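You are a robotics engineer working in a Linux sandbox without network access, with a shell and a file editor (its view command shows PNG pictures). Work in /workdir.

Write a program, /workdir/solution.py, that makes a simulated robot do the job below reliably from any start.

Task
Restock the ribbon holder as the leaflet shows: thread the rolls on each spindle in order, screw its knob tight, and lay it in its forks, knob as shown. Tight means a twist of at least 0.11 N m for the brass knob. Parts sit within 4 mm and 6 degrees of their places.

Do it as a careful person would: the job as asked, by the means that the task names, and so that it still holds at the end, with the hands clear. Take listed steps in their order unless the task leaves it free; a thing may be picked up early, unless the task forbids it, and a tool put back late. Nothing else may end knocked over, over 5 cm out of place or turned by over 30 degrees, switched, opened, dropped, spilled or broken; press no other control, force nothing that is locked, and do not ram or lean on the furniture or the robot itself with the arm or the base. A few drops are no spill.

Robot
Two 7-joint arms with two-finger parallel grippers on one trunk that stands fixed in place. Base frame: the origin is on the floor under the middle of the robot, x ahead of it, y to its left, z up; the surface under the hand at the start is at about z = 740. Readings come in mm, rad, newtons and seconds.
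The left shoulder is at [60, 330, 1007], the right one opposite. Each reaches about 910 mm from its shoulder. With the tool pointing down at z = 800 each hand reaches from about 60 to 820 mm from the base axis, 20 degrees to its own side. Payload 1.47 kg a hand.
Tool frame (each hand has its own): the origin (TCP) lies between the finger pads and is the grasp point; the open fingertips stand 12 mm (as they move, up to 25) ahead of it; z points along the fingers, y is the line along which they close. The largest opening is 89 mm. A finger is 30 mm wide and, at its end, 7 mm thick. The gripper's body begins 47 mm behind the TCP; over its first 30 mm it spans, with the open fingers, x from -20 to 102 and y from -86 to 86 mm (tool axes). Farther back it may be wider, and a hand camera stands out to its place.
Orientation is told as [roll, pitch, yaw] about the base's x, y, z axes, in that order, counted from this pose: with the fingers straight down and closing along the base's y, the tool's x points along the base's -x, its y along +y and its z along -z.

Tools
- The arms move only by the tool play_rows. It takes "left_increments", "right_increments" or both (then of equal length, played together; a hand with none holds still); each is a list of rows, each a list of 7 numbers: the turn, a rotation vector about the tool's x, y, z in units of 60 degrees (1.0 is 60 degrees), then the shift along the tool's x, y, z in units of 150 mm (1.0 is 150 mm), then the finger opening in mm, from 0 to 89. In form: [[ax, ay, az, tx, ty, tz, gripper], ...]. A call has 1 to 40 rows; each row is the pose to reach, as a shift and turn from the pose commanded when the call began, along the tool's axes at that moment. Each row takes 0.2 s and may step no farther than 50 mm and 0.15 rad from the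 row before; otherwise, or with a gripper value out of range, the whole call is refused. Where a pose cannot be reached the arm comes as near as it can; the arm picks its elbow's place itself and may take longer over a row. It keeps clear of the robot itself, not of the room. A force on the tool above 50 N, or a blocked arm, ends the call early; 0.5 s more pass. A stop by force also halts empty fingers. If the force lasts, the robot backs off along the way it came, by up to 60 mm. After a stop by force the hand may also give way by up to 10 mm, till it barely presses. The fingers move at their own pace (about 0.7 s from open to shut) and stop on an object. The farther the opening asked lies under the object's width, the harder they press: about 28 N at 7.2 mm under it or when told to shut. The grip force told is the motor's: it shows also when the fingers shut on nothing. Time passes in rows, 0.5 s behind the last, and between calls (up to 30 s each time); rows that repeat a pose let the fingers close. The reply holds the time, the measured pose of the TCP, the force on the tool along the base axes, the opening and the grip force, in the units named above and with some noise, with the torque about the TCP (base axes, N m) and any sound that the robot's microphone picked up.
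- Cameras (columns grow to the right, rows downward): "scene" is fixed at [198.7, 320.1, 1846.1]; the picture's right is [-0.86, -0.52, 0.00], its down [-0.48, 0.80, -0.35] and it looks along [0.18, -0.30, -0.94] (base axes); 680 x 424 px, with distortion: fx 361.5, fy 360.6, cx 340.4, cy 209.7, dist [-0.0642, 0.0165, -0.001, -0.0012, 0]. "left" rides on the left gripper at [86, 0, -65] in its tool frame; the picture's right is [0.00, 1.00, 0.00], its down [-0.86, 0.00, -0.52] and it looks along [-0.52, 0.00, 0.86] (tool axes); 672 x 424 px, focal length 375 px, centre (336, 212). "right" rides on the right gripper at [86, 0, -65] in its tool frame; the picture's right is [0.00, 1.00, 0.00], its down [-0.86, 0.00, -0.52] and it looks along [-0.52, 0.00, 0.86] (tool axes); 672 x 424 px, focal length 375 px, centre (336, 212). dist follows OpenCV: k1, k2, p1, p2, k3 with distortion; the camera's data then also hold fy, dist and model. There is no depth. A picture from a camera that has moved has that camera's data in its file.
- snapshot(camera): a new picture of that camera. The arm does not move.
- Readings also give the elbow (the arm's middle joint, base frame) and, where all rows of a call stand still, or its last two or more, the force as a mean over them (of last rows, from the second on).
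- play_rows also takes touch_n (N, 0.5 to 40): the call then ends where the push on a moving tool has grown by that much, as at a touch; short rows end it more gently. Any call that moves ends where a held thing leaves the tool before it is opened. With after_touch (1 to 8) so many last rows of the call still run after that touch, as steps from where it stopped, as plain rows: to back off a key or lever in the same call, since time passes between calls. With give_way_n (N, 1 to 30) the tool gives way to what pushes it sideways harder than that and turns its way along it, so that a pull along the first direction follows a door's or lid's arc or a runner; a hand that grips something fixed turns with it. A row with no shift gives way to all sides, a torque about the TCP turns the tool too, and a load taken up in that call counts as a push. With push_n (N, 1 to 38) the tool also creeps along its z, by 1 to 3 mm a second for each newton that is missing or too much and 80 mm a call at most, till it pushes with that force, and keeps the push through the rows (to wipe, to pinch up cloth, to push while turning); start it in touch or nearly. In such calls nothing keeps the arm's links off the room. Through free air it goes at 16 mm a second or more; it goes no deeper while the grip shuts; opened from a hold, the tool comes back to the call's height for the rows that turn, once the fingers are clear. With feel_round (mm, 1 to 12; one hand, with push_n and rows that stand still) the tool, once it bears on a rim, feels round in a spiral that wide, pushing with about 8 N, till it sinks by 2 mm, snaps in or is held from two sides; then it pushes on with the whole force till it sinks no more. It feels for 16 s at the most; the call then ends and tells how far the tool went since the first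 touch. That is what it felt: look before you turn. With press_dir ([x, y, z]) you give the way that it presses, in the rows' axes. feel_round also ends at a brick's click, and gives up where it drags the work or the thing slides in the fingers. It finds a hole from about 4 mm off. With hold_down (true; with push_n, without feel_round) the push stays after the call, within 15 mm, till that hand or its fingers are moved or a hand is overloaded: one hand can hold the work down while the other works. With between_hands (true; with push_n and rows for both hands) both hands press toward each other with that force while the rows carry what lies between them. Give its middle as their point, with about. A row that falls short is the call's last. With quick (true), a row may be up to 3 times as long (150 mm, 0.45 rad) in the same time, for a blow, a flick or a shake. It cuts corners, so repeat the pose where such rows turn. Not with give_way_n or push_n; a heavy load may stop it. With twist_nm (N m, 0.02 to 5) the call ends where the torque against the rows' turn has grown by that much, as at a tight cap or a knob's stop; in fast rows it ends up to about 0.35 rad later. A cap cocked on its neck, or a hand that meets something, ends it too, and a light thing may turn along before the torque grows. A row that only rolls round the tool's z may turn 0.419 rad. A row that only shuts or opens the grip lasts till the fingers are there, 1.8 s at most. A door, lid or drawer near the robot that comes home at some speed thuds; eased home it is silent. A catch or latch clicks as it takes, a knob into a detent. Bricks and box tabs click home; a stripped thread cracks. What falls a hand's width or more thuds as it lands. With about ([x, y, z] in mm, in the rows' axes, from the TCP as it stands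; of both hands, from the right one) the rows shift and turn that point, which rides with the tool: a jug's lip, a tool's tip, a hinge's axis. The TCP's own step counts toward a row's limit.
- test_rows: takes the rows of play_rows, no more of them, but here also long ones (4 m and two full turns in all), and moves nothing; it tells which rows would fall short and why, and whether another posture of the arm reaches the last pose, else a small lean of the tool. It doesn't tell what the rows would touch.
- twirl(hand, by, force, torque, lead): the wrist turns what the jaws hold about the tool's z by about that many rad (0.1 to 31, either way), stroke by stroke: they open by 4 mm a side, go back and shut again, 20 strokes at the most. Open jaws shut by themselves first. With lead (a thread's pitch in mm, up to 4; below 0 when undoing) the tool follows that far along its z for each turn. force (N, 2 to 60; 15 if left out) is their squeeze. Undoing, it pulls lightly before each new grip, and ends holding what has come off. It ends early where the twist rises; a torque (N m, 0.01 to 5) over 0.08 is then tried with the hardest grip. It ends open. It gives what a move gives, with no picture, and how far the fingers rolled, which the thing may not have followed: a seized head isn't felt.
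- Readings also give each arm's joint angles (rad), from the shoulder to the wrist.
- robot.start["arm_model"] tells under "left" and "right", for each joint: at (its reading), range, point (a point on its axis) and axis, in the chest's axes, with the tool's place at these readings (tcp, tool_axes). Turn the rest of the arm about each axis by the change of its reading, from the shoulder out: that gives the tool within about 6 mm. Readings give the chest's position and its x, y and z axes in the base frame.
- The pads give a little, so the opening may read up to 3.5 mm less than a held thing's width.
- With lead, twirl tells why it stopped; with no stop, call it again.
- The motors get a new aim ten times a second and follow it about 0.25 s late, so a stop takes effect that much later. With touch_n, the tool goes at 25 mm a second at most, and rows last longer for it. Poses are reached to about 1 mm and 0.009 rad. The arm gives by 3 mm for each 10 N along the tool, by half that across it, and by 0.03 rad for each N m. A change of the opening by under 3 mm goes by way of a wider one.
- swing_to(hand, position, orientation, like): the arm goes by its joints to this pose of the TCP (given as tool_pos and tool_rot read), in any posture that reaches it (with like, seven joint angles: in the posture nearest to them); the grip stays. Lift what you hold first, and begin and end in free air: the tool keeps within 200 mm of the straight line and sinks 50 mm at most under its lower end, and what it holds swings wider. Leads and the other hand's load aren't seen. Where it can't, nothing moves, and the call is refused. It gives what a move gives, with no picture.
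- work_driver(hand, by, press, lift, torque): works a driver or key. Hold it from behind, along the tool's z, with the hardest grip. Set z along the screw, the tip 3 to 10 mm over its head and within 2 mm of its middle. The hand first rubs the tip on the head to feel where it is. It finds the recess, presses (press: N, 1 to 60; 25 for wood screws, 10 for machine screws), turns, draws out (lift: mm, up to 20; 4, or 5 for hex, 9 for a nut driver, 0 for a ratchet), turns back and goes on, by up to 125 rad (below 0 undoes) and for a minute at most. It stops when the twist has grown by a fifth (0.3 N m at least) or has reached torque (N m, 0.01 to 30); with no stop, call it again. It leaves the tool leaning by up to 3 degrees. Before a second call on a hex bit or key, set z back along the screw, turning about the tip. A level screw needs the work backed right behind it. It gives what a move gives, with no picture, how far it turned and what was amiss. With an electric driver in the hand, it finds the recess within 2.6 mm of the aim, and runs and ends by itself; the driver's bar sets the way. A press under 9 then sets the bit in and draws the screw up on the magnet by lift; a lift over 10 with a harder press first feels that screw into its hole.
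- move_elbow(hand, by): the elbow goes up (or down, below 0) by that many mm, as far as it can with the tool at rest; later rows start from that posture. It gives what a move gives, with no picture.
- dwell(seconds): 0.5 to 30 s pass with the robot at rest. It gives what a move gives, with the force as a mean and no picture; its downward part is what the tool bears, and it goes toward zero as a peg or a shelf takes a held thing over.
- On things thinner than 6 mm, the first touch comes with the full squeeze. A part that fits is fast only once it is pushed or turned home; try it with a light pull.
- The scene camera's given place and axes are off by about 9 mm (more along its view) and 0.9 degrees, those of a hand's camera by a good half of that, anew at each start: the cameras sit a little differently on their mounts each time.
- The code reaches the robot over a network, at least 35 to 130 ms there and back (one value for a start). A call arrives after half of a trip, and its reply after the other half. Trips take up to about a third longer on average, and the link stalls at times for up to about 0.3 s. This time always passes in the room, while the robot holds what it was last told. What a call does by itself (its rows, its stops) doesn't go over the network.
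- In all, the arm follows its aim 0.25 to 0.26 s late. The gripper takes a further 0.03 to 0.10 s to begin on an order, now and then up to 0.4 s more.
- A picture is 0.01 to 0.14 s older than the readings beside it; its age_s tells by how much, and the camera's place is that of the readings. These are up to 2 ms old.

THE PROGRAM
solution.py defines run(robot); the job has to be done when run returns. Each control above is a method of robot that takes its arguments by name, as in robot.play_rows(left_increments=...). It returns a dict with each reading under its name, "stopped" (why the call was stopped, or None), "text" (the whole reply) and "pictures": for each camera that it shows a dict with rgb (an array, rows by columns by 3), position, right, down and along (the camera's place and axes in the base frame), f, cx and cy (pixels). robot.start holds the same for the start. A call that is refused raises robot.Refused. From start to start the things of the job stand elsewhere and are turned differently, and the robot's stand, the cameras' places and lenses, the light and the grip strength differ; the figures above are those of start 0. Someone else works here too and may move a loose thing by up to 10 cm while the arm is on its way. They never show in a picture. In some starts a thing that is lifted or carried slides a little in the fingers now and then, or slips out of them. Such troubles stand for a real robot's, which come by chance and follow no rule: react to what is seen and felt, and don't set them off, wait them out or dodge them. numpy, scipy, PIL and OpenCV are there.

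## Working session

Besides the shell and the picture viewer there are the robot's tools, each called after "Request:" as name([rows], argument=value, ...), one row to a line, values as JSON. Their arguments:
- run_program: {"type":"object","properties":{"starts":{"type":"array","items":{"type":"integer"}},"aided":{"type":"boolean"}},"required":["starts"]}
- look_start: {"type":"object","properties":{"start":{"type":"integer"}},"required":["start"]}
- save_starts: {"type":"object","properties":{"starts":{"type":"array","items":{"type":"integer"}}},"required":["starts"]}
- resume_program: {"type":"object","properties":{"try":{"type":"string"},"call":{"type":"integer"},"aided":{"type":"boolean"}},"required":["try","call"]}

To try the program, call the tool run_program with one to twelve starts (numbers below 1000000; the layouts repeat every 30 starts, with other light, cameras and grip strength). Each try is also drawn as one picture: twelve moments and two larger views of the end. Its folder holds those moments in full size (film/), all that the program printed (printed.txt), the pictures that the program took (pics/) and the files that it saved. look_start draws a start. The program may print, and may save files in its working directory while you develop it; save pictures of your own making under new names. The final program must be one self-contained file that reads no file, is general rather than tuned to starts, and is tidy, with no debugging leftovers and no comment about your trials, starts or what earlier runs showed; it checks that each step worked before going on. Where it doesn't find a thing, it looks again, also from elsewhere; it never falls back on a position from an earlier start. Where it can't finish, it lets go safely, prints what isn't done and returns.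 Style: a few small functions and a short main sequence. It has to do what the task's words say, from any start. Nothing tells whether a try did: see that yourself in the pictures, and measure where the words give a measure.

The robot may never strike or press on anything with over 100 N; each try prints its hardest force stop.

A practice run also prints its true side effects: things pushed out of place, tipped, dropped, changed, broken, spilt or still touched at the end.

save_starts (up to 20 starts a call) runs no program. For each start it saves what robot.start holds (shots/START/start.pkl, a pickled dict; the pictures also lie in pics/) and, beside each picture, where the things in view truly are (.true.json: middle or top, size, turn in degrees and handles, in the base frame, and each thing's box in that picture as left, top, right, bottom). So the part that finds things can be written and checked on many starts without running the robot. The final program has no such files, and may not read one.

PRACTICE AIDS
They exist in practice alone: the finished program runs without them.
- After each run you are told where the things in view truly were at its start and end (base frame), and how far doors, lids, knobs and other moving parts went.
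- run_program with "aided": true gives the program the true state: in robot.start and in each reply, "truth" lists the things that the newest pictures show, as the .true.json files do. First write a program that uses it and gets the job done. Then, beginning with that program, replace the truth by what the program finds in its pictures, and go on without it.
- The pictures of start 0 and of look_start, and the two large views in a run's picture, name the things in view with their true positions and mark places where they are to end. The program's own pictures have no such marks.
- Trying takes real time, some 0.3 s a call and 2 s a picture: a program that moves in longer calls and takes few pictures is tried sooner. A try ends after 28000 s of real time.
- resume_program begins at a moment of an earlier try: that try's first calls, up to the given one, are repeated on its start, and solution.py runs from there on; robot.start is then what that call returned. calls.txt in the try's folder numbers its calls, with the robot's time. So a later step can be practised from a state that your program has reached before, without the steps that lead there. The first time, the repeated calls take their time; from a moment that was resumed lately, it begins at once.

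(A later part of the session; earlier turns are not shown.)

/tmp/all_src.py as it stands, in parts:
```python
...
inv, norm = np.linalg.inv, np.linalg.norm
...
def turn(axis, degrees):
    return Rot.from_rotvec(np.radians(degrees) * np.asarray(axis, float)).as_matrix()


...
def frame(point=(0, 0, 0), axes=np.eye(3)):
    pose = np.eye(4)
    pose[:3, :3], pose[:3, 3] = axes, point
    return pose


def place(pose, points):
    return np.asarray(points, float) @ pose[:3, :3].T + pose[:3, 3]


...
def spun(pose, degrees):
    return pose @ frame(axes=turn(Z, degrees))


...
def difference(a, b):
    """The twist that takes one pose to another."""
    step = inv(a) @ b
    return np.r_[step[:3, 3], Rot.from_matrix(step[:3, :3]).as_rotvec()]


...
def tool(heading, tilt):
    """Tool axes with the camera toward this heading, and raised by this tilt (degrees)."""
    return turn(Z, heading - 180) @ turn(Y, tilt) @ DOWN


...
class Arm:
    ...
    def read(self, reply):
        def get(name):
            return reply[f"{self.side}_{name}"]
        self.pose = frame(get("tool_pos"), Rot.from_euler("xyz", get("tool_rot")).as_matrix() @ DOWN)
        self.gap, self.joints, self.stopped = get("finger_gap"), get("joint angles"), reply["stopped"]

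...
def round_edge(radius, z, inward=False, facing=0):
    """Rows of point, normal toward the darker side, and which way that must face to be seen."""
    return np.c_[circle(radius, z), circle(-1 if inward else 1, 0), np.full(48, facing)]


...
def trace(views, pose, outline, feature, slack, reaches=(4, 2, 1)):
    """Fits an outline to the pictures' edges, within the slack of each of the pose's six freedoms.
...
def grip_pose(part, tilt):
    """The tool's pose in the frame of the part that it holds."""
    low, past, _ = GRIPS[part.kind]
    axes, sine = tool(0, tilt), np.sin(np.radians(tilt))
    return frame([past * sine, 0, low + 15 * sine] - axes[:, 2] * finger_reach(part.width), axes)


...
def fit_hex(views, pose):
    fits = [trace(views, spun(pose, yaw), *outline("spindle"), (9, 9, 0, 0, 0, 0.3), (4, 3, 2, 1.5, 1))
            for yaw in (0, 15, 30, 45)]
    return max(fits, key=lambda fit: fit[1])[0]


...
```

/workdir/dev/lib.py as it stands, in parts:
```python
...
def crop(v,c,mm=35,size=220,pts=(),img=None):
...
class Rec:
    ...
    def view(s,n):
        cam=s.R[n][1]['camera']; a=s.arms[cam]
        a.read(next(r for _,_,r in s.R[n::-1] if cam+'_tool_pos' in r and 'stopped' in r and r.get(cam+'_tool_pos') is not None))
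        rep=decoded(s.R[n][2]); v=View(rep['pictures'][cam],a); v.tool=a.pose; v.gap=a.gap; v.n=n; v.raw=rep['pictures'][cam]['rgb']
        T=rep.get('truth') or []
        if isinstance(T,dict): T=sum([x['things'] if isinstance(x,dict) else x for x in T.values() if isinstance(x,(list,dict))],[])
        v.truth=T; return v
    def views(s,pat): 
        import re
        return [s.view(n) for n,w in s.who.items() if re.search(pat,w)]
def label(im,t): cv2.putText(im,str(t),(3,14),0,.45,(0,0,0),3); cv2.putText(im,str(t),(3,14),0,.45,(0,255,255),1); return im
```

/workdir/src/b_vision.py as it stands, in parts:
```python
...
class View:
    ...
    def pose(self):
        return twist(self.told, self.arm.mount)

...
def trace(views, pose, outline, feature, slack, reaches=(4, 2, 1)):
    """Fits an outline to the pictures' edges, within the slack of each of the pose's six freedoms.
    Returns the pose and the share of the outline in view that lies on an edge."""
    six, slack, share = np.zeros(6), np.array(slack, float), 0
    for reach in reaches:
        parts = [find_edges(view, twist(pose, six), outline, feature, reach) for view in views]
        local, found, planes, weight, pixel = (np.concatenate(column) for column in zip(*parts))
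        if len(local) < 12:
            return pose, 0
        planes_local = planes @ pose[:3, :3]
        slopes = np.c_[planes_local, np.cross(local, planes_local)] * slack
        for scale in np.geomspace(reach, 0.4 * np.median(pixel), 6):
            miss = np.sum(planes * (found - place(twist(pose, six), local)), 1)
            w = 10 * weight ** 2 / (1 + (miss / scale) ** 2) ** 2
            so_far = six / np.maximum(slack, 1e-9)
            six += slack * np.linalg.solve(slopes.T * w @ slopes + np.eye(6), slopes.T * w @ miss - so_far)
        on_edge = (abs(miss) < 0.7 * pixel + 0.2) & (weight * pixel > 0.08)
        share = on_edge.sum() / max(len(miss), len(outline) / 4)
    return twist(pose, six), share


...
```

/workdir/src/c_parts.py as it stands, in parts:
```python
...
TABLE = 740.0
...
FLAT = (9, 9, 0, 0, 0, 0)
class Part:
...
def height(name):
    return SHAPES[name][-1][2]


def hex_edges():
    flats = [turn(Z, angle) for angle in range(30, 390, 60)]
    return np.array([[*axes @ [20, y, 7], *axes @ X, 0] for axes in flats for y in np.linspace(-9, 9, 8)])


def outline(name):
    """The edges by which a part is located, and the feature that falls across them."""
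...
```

```bash
cd /workdir && ls runs; ls runs/017_start3; grep -n "" runs/017_start3/log.txt | cut -c1-230 | sed -n '255,330p'
```

```text
002_start1
004_start3
005_start3
006_start3
007_start3
008_start3
009_start3
010_start3
011_start3
012_start3
013_start13
014_start13
015_start11
015_start13
015_start15
015_start2
015_start24
015_start26
015_start29
015_start30
015_start31
015_start33
015_start35
015_start4
016_start11
016_start15
016_start24
016_start26
016_start36
016_start37
016_start38
016_start39
016_start4
017_start21
017_start27
017_start3
cal.pkl
calls.txt
film
film.png
log.txt
pics
printed.txt
rec.pkl
solution.py
255:183 t377 l fly<travel<take<fetch<thread_roll 8 [646.9, 231.4, 809.9] F [0.6, -0.2, 0.1] gap 67.6 q [0.2, 0.5, -0.2, 1.9, 1.0, 0.8, -2.0] 
256:184 t379 l move<take<fetch<thread_roll 6 [645.2, 230.3, 769.5] F [0.5, -0.5, -0.1] gap 67.6 q [0.2, 0.6, -0.1, 1.9, 1.1, 0.7, -2.1] 
257:185 t381 l grip<take<fetch<thread_roll 2 [645.2, 230.4, 769.6] F [0.3, -0.5, -0.3] gap 51.4 q [0.2, 0.6, -0.1, 1.9, 1.1, 0.7, -2.1] 
258:186 t382 l move<take<fetch<thread_roll 4 [644.7, 230.2, 794.7] F [-0.7, 0.4, 0.2] gap 51.4 q [0.2, 0.6, -0.2, 1.9, 1.1, 0.8, -2.0] 
259:187 t386 l fly<travel<thread_roll 15 [565.6, 129.2, 965.0] F [0.1, 0.3, -0.2] gap 51.4 q [0.4, 0.0, -0.1, 2.2, 0.8, 0.6, -1.3] 
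260:188 snapshot look<check_hold<thread_roll
261:    trace [-0.2 -1.8 -2.8  0.  -0.  -0. ] 0.75 at [567.8 123.7 932.6]
262:189 t387 l move<slide_on<thread_roll 2 [567.3, 129.5, 970.9] F [-0.6, -0.9, -1.0] gap 51.4 q [0.4, 0.0, -0.1, 2.2, 0.8, 0.6, -1.3] 
263:190 t388 l move<settle<slide_on<thread_roll 2 [566.5, 130.3, 969.7] F [-0.9, 0.2, -0.9] gap 51.4 q [0.4, 0.0, -0.1, 2.2, 0.8, 0.6, -1.3] 
264:191 t392 l move<slide_on<thread_roll 15 [566.8, 129.8, 902.6] F [-1.0, -0.4, -0.8] gap 51.4 q [0.4, 0.1, -0.1, 2.2, 0.9, 0.5, -1.5] 
265:192 t393 l grip<release<thread_roll 2 [566.4, 129.7, 903.7] F [-0.2, 0.4, 0.4] gap 66.1 q [0.4, 0.1, -0.1, 2.2, 0.9, 0.5, -1.5] 
266:193 t395 l move<release<thread_roll 5 [567.6, 130.6, 986.2] F [-0.1, 0.3, -0.1] gap 66.1 q [0.3, -0.0, -0.1, 2.2, 0.7, 0.7, -1.3] 
267:194 snapshot look<thread_roll
268:    plan_fetch white left tilt 35 polar [ 678.8    9.5 -237.1   -0.4   -0.5  -39.5] stretch 510 stopover None
269:195 t399 l fly<travel<confirm<fetch<thread_roll 14 [729.0, 442.2, 983.4] F [0.0, -0.1, 0.2] gap 68.2 q [0.0, 0.4, -0.4, 1.6, 0.8, 0.8, -1.3] 
270:196 snapshot look<confirm<fetch<thread_roll
271:    locate white True (array([734.5, 439.3, 749.8]), array([0., 0., 1.]))
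272:197 t401 l fly<travel<take<fetch<thread_roll 8 [728.2, 442.3, 809.7] F [0.1, -0.1, -0.1] gap 68.2 q [-0.0, 0.7, -0.2, 1.7, 1.1, 0.6, -1.6] 
273:198 t404 l move<take<fetch<thread_roll 5 [729.5, 442.9, 770.2] F [-0.6, -0.5, -0.4] gap 68.2 q [-0.1, 0.8, -0.2, 1.6, 1.2, 0.6, -1.7] 
274:199 t405 l grip<take<fetch<thread_roll 2 [729.5, 442.9, 770.4] F [-0.6, 0.7, 0.0] gap 51.5 q [-0.1, 0.8, -0.2, 1.6, 1.2, 0.6, -1.7] 
275:200 t407 l move<take<fetch<thread_roll 4 [729.1, 441.8, 794.7] F [0.6, 0.4, -1.2] gap 51.5 q [-0.1, 0.7, -0.2, 1.7, 1.1, 0.6, -1.6] 
276:201 t412 l fly<travel<thread_roll 20 [563.2, 129.0, 967.2] F [-0.4, -0.4, 0.0] gap 51.5 q [0.5, -0.0, -0.1, 2.3, 0.6, 0.3, -0.8] 
277:202 snapshot look<check_hold<thread_roll
278:    trace [ 0.5  0.2  0.6 -0.  -0.   0. ] 0.72 at [568.1 124.5 937.4]
279:203 t413 l move<slide_on<thread_roll 2 [564.8, 128.8, 967.4] F [0.5, 0.2, -0.1] gap 51.5 q [0.5, -0.0, -0.1, 2.3, 0.6, 0.3, -0.8] 
280:204 t416 l move<slide_on<thread_roll 11 [565.6, 129.7, 920.6] F [-0.4, -0.6, -0.5] gap 51.5 q [0.5, 0.1, -0.1, 2.3, 0.8, 0.2, -1.0] 
281:205 t417 l grip<release<thread_roll 2 [565.7, 129.8, 920.5] F [-0.8, -0.2, 0.1] gap 65.9 q [0.5, 0.1, -0.1, 2.3, 0.8, 0.3, -1.0] 
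282:206 t418 l move<release<thread_roll 4 [565.3, 131.1, 985.1] F [0.9, 0.2, 0.4] gap 65.9 q [0.5, -0.1, -0.1, 2.3, 0.5, 0.4, -0.8] 
283:207 snapshot look<thread_roll
284:    plan_fetch knob left tilt 0 polar [ 684.5  -41.  -224.4    0.     0.     1. ] stretch 609 stopover None
285:208 t422 l fly<travel<confirm<fetch<screw_knob 12 [578.8, -66.7, 985.0] F [0.1, 0.4, 0.3] gap 48.0 q [0.7, 0.7, -0.1, 1.0, 0.1, 1.4, -0.1] 
286:209 snapshot look<confirm<fetch<screw_knob
287:210 t424 l fly<travel<confirm<fetch<screw_knob 6 [522.1, -128.8, 982.8] F [0.1, 0.3, 0.0] gap 48.0 q [0.8, 0.7, -0.1, 1.0, 0.1, 1.4, 0.1] 
288:211 snapshot look<confirm<fetch<screw_knob
289:    locate knob True (array([ 575.6, -118.2,  756.5]), array([0., 0., 1.]))
290:212 t427 l fly<travel<take<fetch<screw_knob 9 [575.0, -118.3, 821.5] F [0.2, 0.5, 0.0] gap 48.0 q [0.8, 0.9, -0.1, 1.1, 0.1, 1.1, -0.0] 
291:213 t429 l move<take<fetch<screw_knob 5 [576.7, -116.7, 783.6] F [0.0, 0.0, -0.2] gap 48.0 q [0.8, 1.0, -0.1, 1.1, 0.1, 1.1, -0.0] 
292:214 snapshot look<take<fetch<screw_knob
293:    trace [ 0.2 -0.8  0.   0.   0.   0. ] 0.51 at [ 575.3 -119.   740. ]
294:215 t430 l move<settle<take<fetch<screw_knob 2 [575.2, -119.7, 783.1] F [-0.4, 0.9, 0.3] gap 48.0 q [0.8, 1.0, -0.1, 1.1, 0.1, 1.1, -0.0] 
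295:216 t431 l move<settle<take<fetch<screw_knob 2 [575.2, -119.6, 783.2] F [0.3, 0.2, 0.0] gap 48.0 q [0.8, 1.0, -0.1, 1.1, 0.1, 1.1, -0.0] 
296:217 t432 l move<settle<take<fetch<screw_knob 2 [575.0, -118.6, 782.5] F [0.2, 0.8, 0.1] gap 48.0 q [0.8, 1.0, -0.1, 1.1, 0.1, 1.0, -0.0] 
297:218 t434 l grip<take<fetch<screw_knob 2 [575.1, -118.6, 782.5] F [-0.6, -0.9, -0.4] gap 32.3 q [0.8, 1.0, -0.1, 1.1, 0.1, 1.0, -0.0] 
298:219 t435 l move<take<fetch<screw_knob 4 [574.4, -117.7, 807.3] F [0.3, 0.2, -0.7] gap 32.3 q [0.8, 0.9, -0.1, 1.1, 0.1, 1.1, -0.0] 
299:220 t439 l fly<travel<screw_knob 15 [570.6, 124.4, 1021.4] F [-0.2, 0.1, -1.3] gap 32.3 q [0.5, 0.3, -0.2, 1.6, 0.0, 1.3, -0.3] 
300:221 snapshot look<check_hold<screw_knob
301:    trace [ 0.6 -0.2  0.   0.   0.  -0. ] 0.44 at [570.9 123.7 978.9]
302:    trace [ 1.9  0.4  0.   0.   0.  -0. ] 0.53 at [571.  124.9 889.6]
303:222 t440 l move<touch<set_on_stud<screw_knob 2 [570.5, 124.1, 1021.7] F [0.9, -0.5, -0.1] gap 32.3 q [0.5, 0.3, -0.2, 1.6, 0.0, 1.3, -0.3] 
304:223 t441 l move<touch<set_on_stud<screw_knob 3 [566.4, 117.7, 975.2] F [0.7, 0.4, -0.8] gap 32.3 q [0.5, 0.3, -0.2, 1.7, 0.1, 1.2, -0.3] 
305:224 t442 l move<settle<touch<set_on_stud<screw_knob 2 [565.1, 119.9, 974.6] F [-0.6, 0.4, -0.4] gap 32.3 q [0.5, 0.3, -0.2, 1.7, 0.0, 1.2, -0.3] 
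306:225 t444 l move<touch<set_on_stud<screw_knob 13 [564.4, 120.4, 969.4] F [0.8, 0.7, 0.3] gap 32.3 q [0.5, 0.3, -0.2, 1.7, 0.0, 1.2, -0.3] stopped in row 9 (left hand): the force on the tool changed by as much as was asked; the 
307:226 t445 l move<touch<set_on_stud<screw_knob 2 [563.8, 120.8, 974.3] F [0.7, -0.3, -0.7] gap 32.3 q [0.5, 0.2, -0.2, 1.7, 0.0, 1.2, -0.3] 
308:227 t446 l move<touch<set_on_stud<screw_knob 2 [570.2, 126.2, 974.1] F [-0.1, -0.4, 0.1] gap 32.3 q [0.5, 0.3, -0.2, 1.7, 0.0, 1.2, -0.4] 
309:228 t447 l move<settle<touch<set_on_stud<screw_knob 2 [571.5, 125.7, 974.7] F [0.4, 0.7, -1.3] gap 32.3 q [0.5, 0.3, -0.2, 1.7, 0.0, 1.2, -0.4] 
310:229 t448 l move<settle<touch<set_on_stud<screw_knob 2 [570.4, 125.6, 974.3] F [-0.1, -0.7, -1.0] gap 32.3 q [0.5, 0.3, -0.2, 1.7, 0.1, 1.2, -0.4] 
311:230 t449 l move<settle<touch<set_on_stud<screw_knob 2 [570.0, 126.5, 975.2] F [0.0, 0.4, 0.2] gap 32.3 q [0.5, 0.3, -0.2, 1.7, 0.1, 1.2, -0.4] 
312:231 t450 l move<settle<touch<set_on_stud<screw_knob 2 [570.6, 125.2, 974.6] F [0.2, 0.3, -0.1] gap 32.3 q [0.5, 0.3, -0.2, 1.7, 0.0, 1.2, -0.4] 
313:232 t451 l move<settle<touch<set_on_stud<screw_knob 2 [570.7, 125.3, 974.3] F [-1.1, 0.2, -0.8] gap 32.3 q [0.5, 0.3, -0.2, 1.7, 0.1, 1.2, -0.4] 
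314:233 t454 l move<touch<set_on_stud<screw_knob 14 [570.2, 125.7, 966.3] F [-1.3, 0.0, 0.4] gap 32.3 q [0.5, 0.3, -0.2, 1.7, 0.1, 1.2, -0.4] stopped in row 10 (left hand): the force on the tool changed by as much as was asked; th
315:234 t518 l screw_knob 0 [569.8, 127.0, 962.1] F [0.5, -0.2, -0.3] gap 47.5 q [0.0, 0.3, 0.4, 1.7, -0.1, 1.2, -2.7]  fingers rolled: 18.151 strokes: 7
316:235 t580 l screw_knob 0 [570.1, 125.7, 959.8] F [1.2, 0.7, 0.1] gap 48.0 q [-0.0, 0.3, 0.5, 1.7, -0.1, 1.2, -2.7]  fingers rolled: 15.708 strokes: 6
317:236 t614 l screw_knob 0 [570.1, 126.0, 959.7] F [-0.1, -0.3, 0.5] gap 48.0 q [0.3, 0.3, 0.1, 1.7, -0.0, 1.2, 0.6] the twist at the wrist rose to the torque asked for fingers rolled: 3.752 strokes: 4
318:237 t616 l grip<screw_knob 2 [570.1, 126.0, 959.7] F [0.3, 0.6, 0.0] gap 49.8 q [0.3, 0.3, 0.1, 1.7, -0.0, 1.2, 0.6] 
319:238 t617 l move<screw_knob 3 [571.5, 124.7, 1010.8] F [1.0, 0.4, -0.7] gap 49.8 q [0.3, 0.3, 0.1, 1.6, -0.0, 1.3, 0.6] 
320:239 t624 l fly<travel<lay_spindle 28 [549.3, 183.3, 853.1] F [-0.2, 0.0, 0.0] gap 68.2 q [-0.1, 0.5, -0.1, 2.3, 1.7, 1.4, -2.7] 
321:240 t627 l move<lay_spindle 7 [564.5, 128.6, 846.1] F [0.4, 0.0, 0.3] gap 68.2 q [-0.0, 0.5, -0.0, 2.2, 1.8, 1.3, -2.7] 
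322:241 t628 l move<settle<lay_spindle 2 [567.1, 131.2, 846.2] F [1.1, 0.1, 0.2] gap 68.2 q [-0.0, 0.5, -0.0, 2.2, 1.8, 1.3, -2.7] 
323:242 t629 l grip<lay_spindle 2 [567.2, 130.8, 847.0] F [-0.1, 0.1, -0.9] gap 51.8 q [-0.0, 0.5, -0.0, 2.2, 1.8, 1.3, -2.7] 
324:243 t631 l move<lay_spindle 6 [567.1, 131.2, 875.8] F [0.6, -0.3, -3.5] gap 51.8 q [-0.0, 0.4, -0.0, 2.2, 1.8, 1.3, -2.7] 
325:244 snapshot look<lay_spindle
326:245 t636 l fly<travel<lay_spindle 20 [677.7, 57.4, 833.2] F [0.4, 0.4, -4.1] gap 51.8 q [0.6, 0.8, -0.2, 1.3, -0.1, 1.0, -1.0] 
327:246 snapshot look<lay_spindle
328:247 t637 l move<settle<lay_spindle 2 [678.8, 58.3, 833.4] F [0.1, 0.2, -3.2] gap 51.8 q [0.6, 0.8, -0.2, 1.3, -0.1, 1.0, -1.0] 
329:248 t641 l move<lay_spindle 18 [679.1, 58.7, 804.3] F [1.4, 1.1, 0.4] gap 51.8 q [0.6, 0.8, -0.2, 1.3, -0.1, 0.9, -1.0] stopped in row 18 (left hand): the force on the tool changed by as much as was asked; the commanded pose n
330:249 snapshot look<lay_spindle
```

View /workdir/start0/pics/000_scene.png

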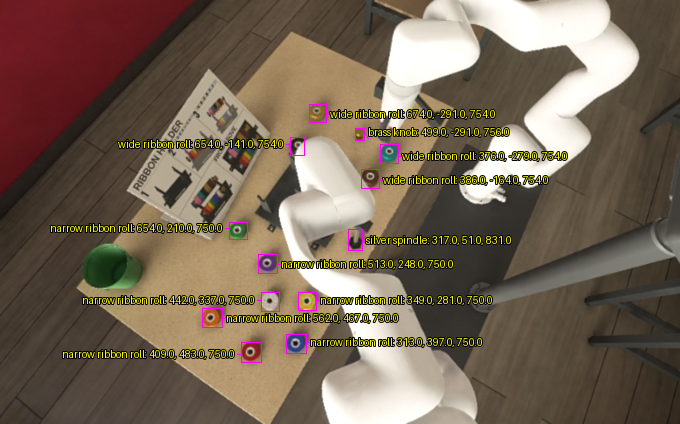

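```bash
cd /workdir && cat dev/grid.py && cat > dev/x1.py <<'E'
from lib import *
r=Rec('017_start3')
ims=[label(cv2.cvtColor(r.view(n).raw,cv2.COLOR_RGB2BGR),n) for n in (214,221,244,246,249,253) if n in r.who]
print(sorted(r.who)[-40:])
H=np.vstack([np.hstack(ims[i:i+2]) for i in range(0,len(ims)-1,2)])
cv2.imwrite('/workdir/dev/m.png',H)
E
python3 dev/x1.py; grep -n "" runs/017_start3/log.txt | cut -c1-200 | sed -n '330,340p'
```

```text
import cv2,sys,numpy as np
def grid(ims,out,cols=3,s=1.0):
    ims=[cv2.imread(i) if isinstance(i,str) else i for i in ims]
    h,w=ims[0].shape[:2]
    ims=[cv2.resize(i,(int(w*s),int(h*s)),interpolation=cv2.INTER_CUBIC if s>=1 else cv2.INTER_AREA) for i in ims]
    while len(ims)%cols: ims.append(ims[0]*0)
    cv2.imwrite(out,np.vstack([np.hstack(ims[k:k+cols]) for k in range(0,len(ims),cols)]))
if __name__=='__main__': grid(sys.argv[3:],'/workdir/dev/m.png',int(sys.argv[1]),float(sys.argv[2]))
[166, 168, 175, 180, 182, 188, 194, 196, 202, 207, 209, 211, 214, 221, 244, 246, 249, 253, 256, 260, 262, 264, 266, 272, 281, 284, 286, 288, 290, 292, 294, 296, 298, 300, 303, 305, 307, 309, 311, 313]
330:249 snapshot look<lay_spindle
331:250 t643 l grip<release<lay_spindle 2 [679.2, 58.6, 803.7] F [0.4, -0.3, 0.4] gap 65.9 q [0.6, 0.8, -0.2, 1.3, -0.1, 0.9, -1.0] 
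332:251 t644 l move<release<lay_spindle 4 [677.7, 59.4, 873.8] F [-0.3, 0.7, -0.2] gap 65.9 q [0.6, 0.8, -0.2, 1.3, -0.1, 1.0, -1.0] 
333:252 t649 l fly<travel<look_at<lay_spindle 20 [640.2, 68.8, 985.1] F [0.2, 0.1, -0.3] gap 65.9 q [1.0, 0.3, -0.6, 1.9, -0.2, 0.5, 0.6] 
334:253 snapshot look<look_at<lay_spindle
335:    plan_fetch pink right tilt 35 polar [ 601.     0.9 -238.    -0.3   -0.5  -30.9] stretch 422 stopover None
336:254 t657 l fly<travel<confirm<fetch<thread_roll 33 [229.9, 640.7, 1096.7] F [0.3, -0.3, -0.4] gap 65.9 q [0.2, -0.8, -0.8, 2.0, -0.5, 1.7, 0.3] 
337:255 t663 r fly<travel<confirm<fetch<thread_roll 25 [661.2, -318.2, 984.7] F [-0.4, -0.2, -0.1] gap 73.6 q [0.1, 0.1, -0.0, 2.0, -0.7, 0.6, 1.1] 
338:256 snapshot look<confirm<fetch<thread_roll
339:    locate pink True (array([ 665.4, -321.9,  753.9]), array([0., 0., 1.]))
340:257 t665 r fly<travel<take<fetch<thread_roll 8 [661.1, -321.2, 808.2] F [0.5, 0.7, -0.2] gap 73.6 q [0.2, 0.5, -0.2, 2.0, -1.1, 0.2, 1.6] 
```

View /workdir/dev/m.png

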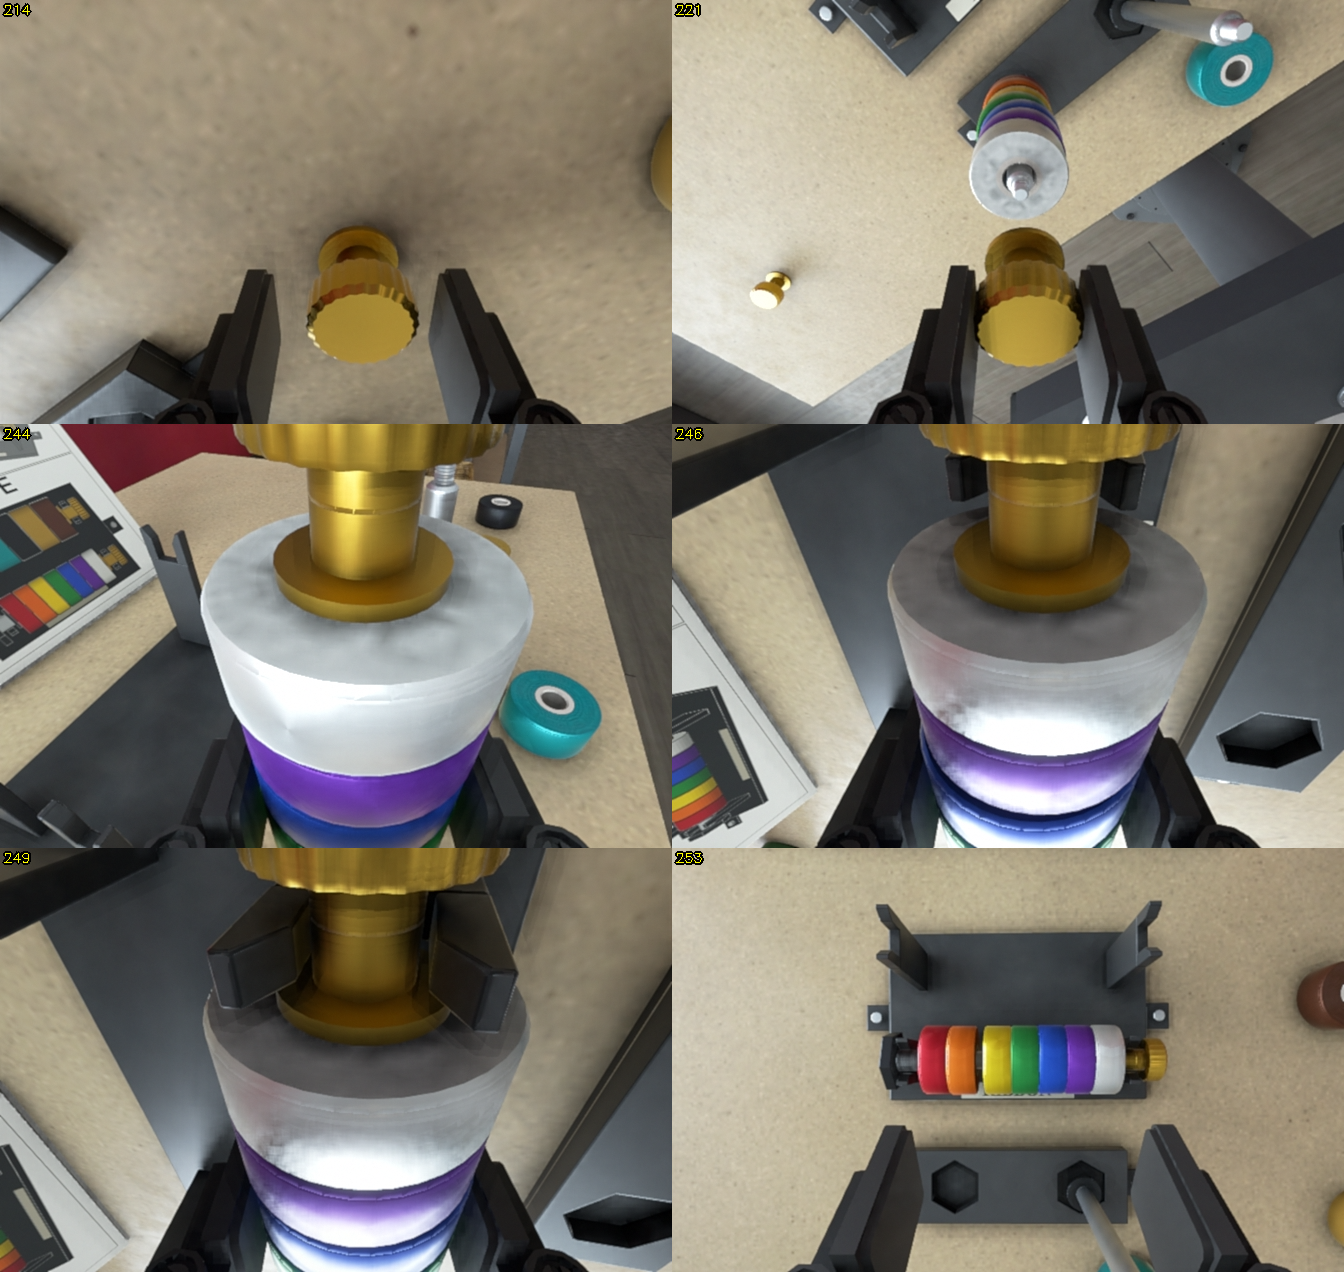

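```bash
cd /workdir && cat dev/w8.py; for r in 3 21 27; do grep -n "seat_spindle\|!!!" runs/017_start$r/log.txt | grep "snapshot look<take\|insert_hex<seat\|!!!" | cut -c1-150 | grep -v settle | awk 'NR<24' | grep "snapshot\|!!!"; done
```

```text
from lib import *
ims=[]
for run in ('017_start3','017_start21','017_start27'):
    r=Rec(run)
    for v in r.views('^look<take'):
        if v.gap>20: continue
        ts=[t for t in v.truth if 'spindle' in t['name']]; t=min(ts,key=lambda t:norm(t['centre'][:2]-v.tool[:2,3]))
        P=frame([*t['centre'][:2],t['centre'][2]-91.5],turn(Z,t['yaw']+30))
        fits=[trace([v],spun(P,y+7),*outline('spindle'),(9,9,0,0,0,.3),(4,3,2,1.5,1)) for y in(0,15,30,45)]
        print(run,v.n,*[f'{(np.degrees(difference(P,f)[5])+30)%60-30:.1f} {s:.2f} |' for f,s in fits],(fit_hex([v],P)-P)[:2,3])
    for v in r.views('^look<thread_roll'):
        c=min((place(v.arm.bench,[0,y,90]) for y in(55,-55)),key=lambda c:norm((c-v.tool[:3,3])[:2]))
        ims.append(label(crop(v,c,50,170,img=v.raw[:,:,::-1]),v.n))
montage(ims,'m.png',9)
46:33 snapshot look<take<fetch<seat_spindle
71:47 snapshot look<take<fetch<seat_spindle
83:!!! seat_spindle: the hex head did not sink into its socket
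103:67 snapshot look<take<fetch<seat_spindle
138:89 snapshot look<take<fetch<seat_spindle
342:!!! thread_roll: the fingers met something over the pink
370:!!! thread_roll: the pink roll is not on the spindle
405:!!! Not done: the pink is nowhere to be seen
46:33 snapshot look<take<fetch<seat_spindle
82:56 snapshot look<take<fetch<seat_spindle
95:!!! seat_spindle: the hex head did not sink into its socket
115:77 snapshot look<take<fetch<seat_spindle
143:!!! thread_roll: the red slipped out of the fingers
168:!!! thread_roll: the red roll is not on the spindle
202:!!! Not done: the red is nowhere to be seen
48:35 snapshot look<take<fetch<seat_spindle
84:58 snapshot look<take<fetch<seat_spindle
147:!!! thread_roll: the fingers did not close on the yellow
247:!!! thread_roll: the white roll is not on the spindle
488:!!! thread_roll: the white could not be picked up
729:!!! thread_roll: the white could not be picked up
970:!!! thread_roll: the white could not be picked up
1211:!!! thread_roll: the white could not be picked up
1212:!!! Not done: thread_roll failed again and again
```

```bash
cd /workdir && cat > dev/x2.py <<'E'
from lib import *
ims=[]
for run in ('017_start3','017_start21','017_start27'):
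    r=Rec(run)
    for v in r.views('^look<take'):
        if v.gap>20: continue
        ts=[t for t in v.truth if 'spindle' in t['name']]; t=min(ts,key=lambda t:norm(t['centre'][:2]-v.tool[:2,3]))
        P=frame([*t['centre'][:2],t['centre'][2]-91.5],turn(Z,t['yaw']+30))
        fits=[trace([v],spun(P,y+7),*outline('spindle'),(9,9,0,0,0,.3),(4,3,2,1.5,1)) for y in(0,15,30,45)]
        print(run,v.n,t['centre'],t['yaw'],*[f'{(np.degrees(difference(P,f)[5])+30)%60-30:.1f} {s:.2f} |' for f,s in fits],(fit_hex([v],P)-P)[:2,3])
        F=fit_hex([v],P)
        ims.append(label(crop(v,P[:3,3]+7*Z,36,330,[(place(F,hex_edges()[:,:3]),(0,255,0))],img=np.clip(v.raw[:,:,::-1]*1.5,0,255)),v.n))
montage(ims,'m.png',4)
E
cd dev; python3 x2.py
```

```text
017_start3 33 [801.0, -92.0, 856.0] 123.0 0.5 0.71 | 0.8 0.71 | 0.1 0.71 | 0.3 0.71 | [-0.   0.1]
017_start3 47 [465.0, -143.0, 857.0] 60.0 0.1 0.69 | 3.6 0.65 | -4.1 0.67 | -1.7 0.67 | [0.8 0.1]
017_start3 67 [643.0, -94.0, 856.0] 141.0 2.4 0.75 | 3.7 0.69 | -2.9 0.65 | -2.1 0.75 | [-0.3  0.7]
017_start3 89 [440.0, -224.0, 857.0] -82.0 1.4 0.79 | 2.6 0.77 | -3.0 0.77 | -1.5 0.81 | [-3.2 -1.1]
017_start21 33 [385.0, 139.0, 857.0] 162.0 1.0 0.83 | 1.5 0.85 | -0.1 0.85 | 0.4 0.85 | [ 0.2 -0.7]
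017_start21 56 [464.0, 282.0, 856.0] -165.0 1.3 0.75 | 2.5 0.71 | -3.0 0.65 | -2.0 0.77 | [ 1.1 -1. ]
017_start21 77 [365.0, 49.0, 856.0] 157.0 1.0 0.79 | 2.3 0.71 | -2.6 0.69 | -1.8 0.75 | [ 1.3 -1.1]
017_start27 35 [641.0, 248.0, 857.0] -52.0 1.7 0.65 | 2.4 0.69 | -29.4 0.29 | -1.6 0.67 | [0.6 1. ]
017_start27 58 [702.0, -150.0, 857.0] 89.0 -0.2 0.83 | 0.2 0.83 | -0.8 0.81 | -0.6 0.81 | [-0.5  0.3]
```

View /workdir/dev/m.png

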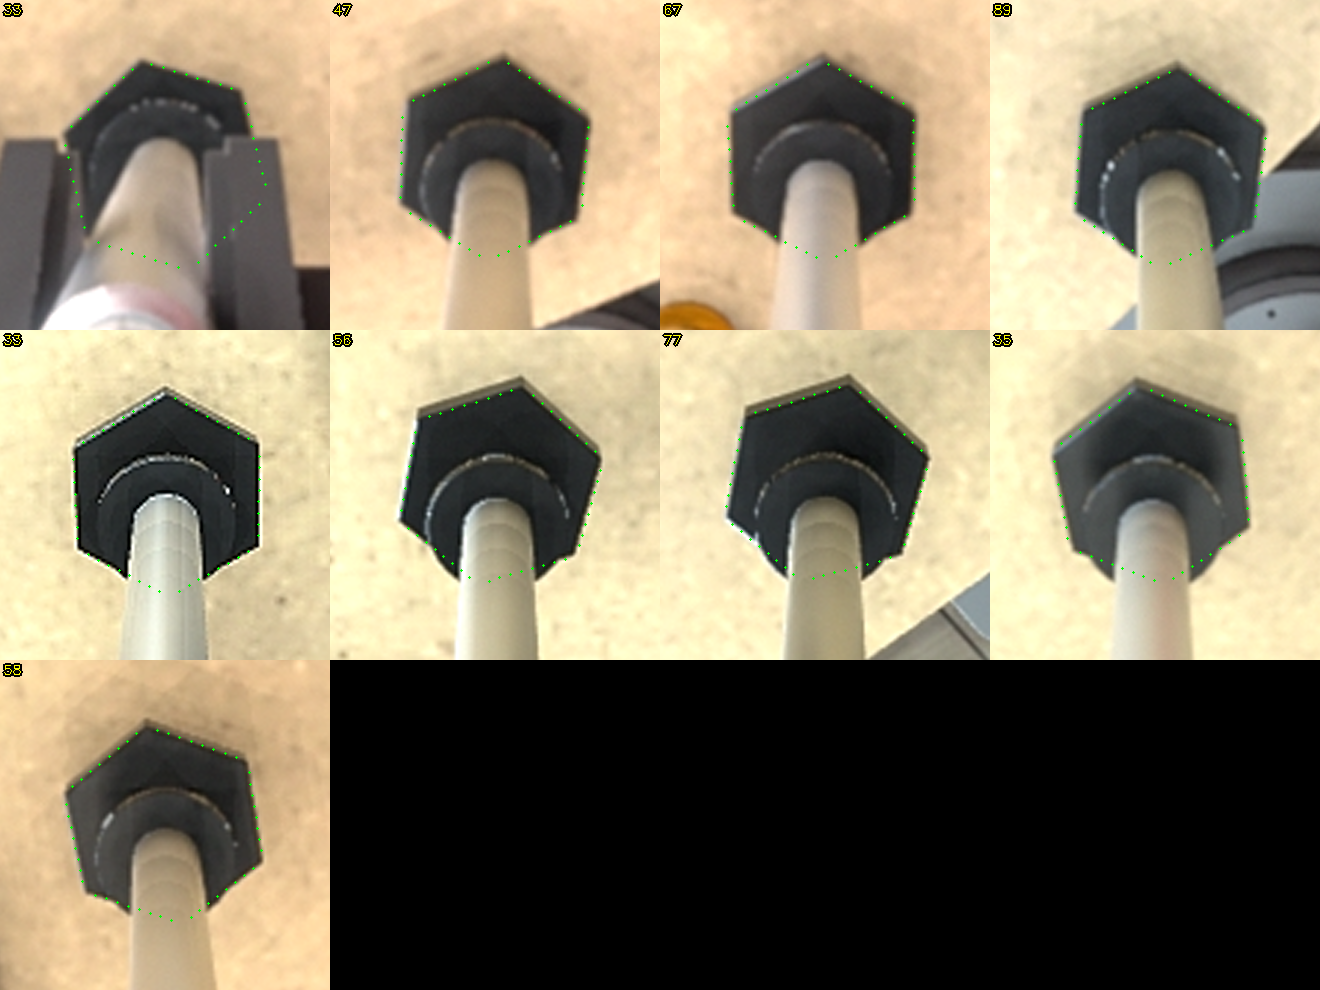

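```bash
cd /workdir && python3 - <<'E'
s=open('src/b_vision.py').read()
s=s.replace("""        planes_local = planes @ pose[:3, :3]
        slopes = np.c_[planes_local, np.cross(local, planes_local)] * slack
""","""        normals = planes @ pose[:3, :3]
        slopes = np.c_[normals, np.cross(Rot.from_rotvec(six[3:]).apply(local), normals)] * slack
""")
open('src/b_vision.py','w').write(s)
E
cat > dev/x2.py <<'E'
from lib import *
ims=[]
def edges(kind):
    flats = [turn(Z, angle) for angle in range(30, 390, 60)]
    return np.array([[*axes @ [20, y, z], *axes @ X, f] for axes in flats for y in np.linspace(-9, 9, 8) for z,f in kind])
for run in ('017_start3','017_start21','017_start27'):
    r=Rec(run)
    for v in r.views('^look<take'):
        if v.gap>20: continue
        ts=[t for t in v.truth if 'spindle' in t['name']]; t=min(ts,key=lambda t:norm(t['centre'][:2]-v.tool[:2,3]))
        P=frame([*t['centre'][:2],t['centre'][2]-91.5],turn(Z,t['yaw']+30))
        for kind in ([(7,0)],[(7,-1),(0,1)],[(7,0),(0,1)]):
            fits=[trace([v],spun(P,y+7),edges(kind),darkness,(9,9,0,0,0,.3),(4,3,2,1.5,1)) for y in(0,15,30,45)]
            F=max(fits,key=lambda f:f[1])[0]
            print(run,v.n,*[f'{(np.degrees(difference(P,f)[5])+30)%60-30:.1f} {s:.2f} |' for f,s in fits],(F-P)[:2,3]@v.tool[:2,:2])
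        print()
E
cd dev; python3 x2.py
```

```text
017_start3 33 0.5 0.71 | 0.8 0.71 | 0.2 0.71 | 0.4 0.71 | [ 0.  -0.1]
017_start3 33 0.5 0.50 | 0.7 0.50 | 0.1 0.50 | 0.3 0.50 | [-0.  -0.1]
017_start3 33 0.5 0.80 | 0.6 0.80 | 0.3 0.80 | 0.4 0.80 | [-0.  -0.1]

017_start3 47 -0.1 0.67 | 0.0 0.69 | -0.4 0.67 | -0.2 0.67 | [ 0.7 -0.8]
017_start3 47 -0.1 0.52 | 0.1 0.52 | -0.4 0.52 | -0.2 0.52 | [-0.5 -1. ]
017_start3 47 -0.1 0.52 | 0.0 0.52 | -0.3 0.50 | -0.2 0.50 | [ 0.7 -0.8]

017_start3 67 0.1 0.67 | 0.9 0.73 | -0.9 0.73 | -0.4 0.73 | [ 0.5 -0.8]
017_start3 67 0.2 0.62 | 0.6 0.69 | -1.8 0.69 | -0.1 0.62 | [-1.3 -0.4]
017_start3 67 0.2 0.66 | 0.7 0.66 | -0.6 0.64 | -0.2 0.66 | [ 0.3 -0.5]

017_start3 89 0.1 0.85 | 0.4 0.85 | -0.6 0.85 | -0.2 0.85 | [-1.4  3.1]
017_start3 89 0.2 0.69 | 0.3 0.69 | -0.1 0.69 | 0.0 0.69 | [-2.8  3.1]
017_start3 89 0.3 0.61 | 0.6 0.61 | -0.2 0.64 | 0.0 0.62 | [-1.5  3.1]

017_start21 33 0.8 0.85 | 0.8 0.85 | 0.7 0.85 | 0.7 0.85 | [-0.5  0.4]
017_start21 33 0.7 0.52 | 0.8 0.52 | 0.7 0.60 | 0.7 0.52 | [-1.1  0.4]
017_start21 33 0.7 0.64 | 0.8 0.64 | 0.7 0.66 | 0.7 0.64 | [-0.6  0.4]

017_start21 56 0.2 0.77 | 0.4 0.75 | -0.2 0.77 | -0.0 0.77 | [1.1 1. ]
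017_start21 56 -0.0 0.56 | 0.0 0.56 | -0.3 0.75 | -0.1 0.60 | [-0.8  0.5]
017_start21 56 -0.2 0.80 | 0.2 0.72 | -0.5 0.78 | -0.4 0.80 | [1.3 0.8]

017_start21 77 -0.8 0.77 | -0.5 0.77 | -1.1 0.77 | -1.1 0.77 | [1.7 0. ]
017_start21 77 0.4 0.75 | 0.8 0.75 | -0.1 0.75 | 0.2 0.75 | [-0.4 -0.1]
017_start21 77 -0.2 0.73 | -0.0 0.73 | -0.4 0.73 | -0.3 0.73 | [ 1.6 -0.1]

017_start27 35 0.2 0.65 | 8.6 0.40 | -27.5 0.27 | -0.4 0.65 | [ 1.1 -0.7]
017_start27 35 0.7 0.77 | 1.1 0.71 | -21.0 0.25 | 0.5 0.73 | [ 0.9 -0.4]
017_start27 35 0.4 0.78 | 1.0 0.73 | -12.7 0.36 | 0.1 0.78 | [ 0.9 -0.3]

017_start27 58 -0.3 0.83 | -0.2 0.83 | -0.5 0.81 | -0.4 0.81 | [-0.6 -0.2]
017_start27 58 -0.7 0.75 | -0.6 0.75 | -1.0 0.75 | -0.9 0.75 | [-1.9  0. ]
017_start27 58 -0.3 0.62 | -0.1 0.62 | -0.5 0.61 | -0.4 0.62 | [-0.6 -0.2]
```

```bash
cd /workdir && cat > dev/x3.py <<'E'
from lib import *
import re
ims=[]
for run in ('017_start3','017_start21','017_start27'):
    r=Rec(run)
    for v in r.views('^look<check_hold<thread'):
        # name and grasp height
        k=[i for i,l in enumerate(r.log) if l.startswith(f'{v.n} ')][0]
        name=[l.split()[1] for l in r.log[:k] if 'plan_fetch' in l][-1]
        g=[int(l.split()[0]) for l in r.log[:k] if 'grip<take' in l][-1]
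        a=r.arms[v.arm.side]; a.read(r.R[g][2]); G=a.pose
        tilt=np.degrees(np.arccos(-G[2,2]))
        P=G@inv(grip_pose(Part(name),tilt)); P=frame([*P[:2,3],TABLE],turn(Z,np.degrees(np.arctan2(P[1,0],P[0,0]))))
        P=v.tool@inv(G)@P; h=height(name); out=[]
        for ring in (round_edge(7.5,h,inward=True), round_edge(26,h,facing=-1) if name=='white' else round_edge(12.5,h)):
            F,s=trace([v],P,ring,lightness,(9,9,9,0,0,0)); F2,s2=trace([v],P,ring,lightness,FLAT)
            d=norm(v.pose[:3,3]-place(P,h*Z)); d2=norm(v.pose[:3,3]-place(F,h*Z))
            out+=[f'r={norm(ring[0,:2])*d/d2:.2f} s={s:.2f}',difference(P,F2)[:2]]
        print(run,v.n,name,f'{tilt:.0f}',*out)
        ims.append(label(crop(v,place(P,h*Z),32,220,[(place(P,outline(name)[0][::2,:3]),(0,255,0))],img=v.raw[:,:,::-1]),v.n))
montage(ims,'m.png',6)
E
cd dev; python3 x3.py
```

```text
017_start3 114 red 35 r=7.81 s=0.73 [-1.7  0.1] r=12.20 s=1.00 [-1.8  0.3]
017_start3 129 orange 35 r=7.83 s=0.69 [-1.4  0.3] r=12.21 s=1.00 [-1.5  0.5]
017_start3 145 yellow 35 r=7.80 s=0.77 [1.3 0.1] r=12.27 s=1.00 [1.1 0.6]
017_start3 161 green 35 r=7.79 s=0.85 [ 1.  -0.9] r=12.23 s=1.00 [ 0.6 -1. ]
017_start3 175 blue 35 r=7.80 s=0.88 [ 0.9 -0.5] r=12.23 s=1.00 [0.4 0. ]
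017_start3 188 purple 35 r=7.78 s=0.88 [ 1.  -0.9] r=12.20 s=1.00 [ 0.6 -0.4]
017_start3 202 white 35 r=7.79 s=0.92 [ 0.6 -0.5] r=26.00 s=0.00 [0. 0.]
017_start3 272 pink 35 r=7.83 s=0.81 [-0.4  0.3] r=12.25 s=1.00 [-0.5  0.4]
017_start21 111 red 35 r=7.75 s=0.71 [-1.2  1.1] r=12.08 s=1.00 [-2.1  1.2]
017_start27 79 red 35 r=7.79 s=0.98 [-0.8  0. ] r=12.24 s=1.00 [-1.4  0.2]
017_start27 94 orange 35 r=7.81 s=1.00 [0.9 0.4] r=12.25 s=1.00 [-0.   0.7]
017_start27 122 yellow 35 r=7.82 s=1.00 [0.4 0.5] r=12.29 s=1.00 [-0.5  0.7]
017_start27 139 green 35 r=7.79 s=0.94 [-0.2 -0.1] r=12.23 s=1.00 [-0.7  0. ]
017_start27 154 blue 35 r=7.75 s=1.00 [0.2 0.4] r=12.20 s=1.00 [-0.5  0.2]
017_start27 169 purple 35 r=7.76 s=0.98 [1.  0.5] r=12.23 s=1.00 [0.1 0.5]
017_start27 184 white 35 r=7.79 s=0.96 [1.1 0.5] r=26.00 s=0.00 [0. 0.]
```

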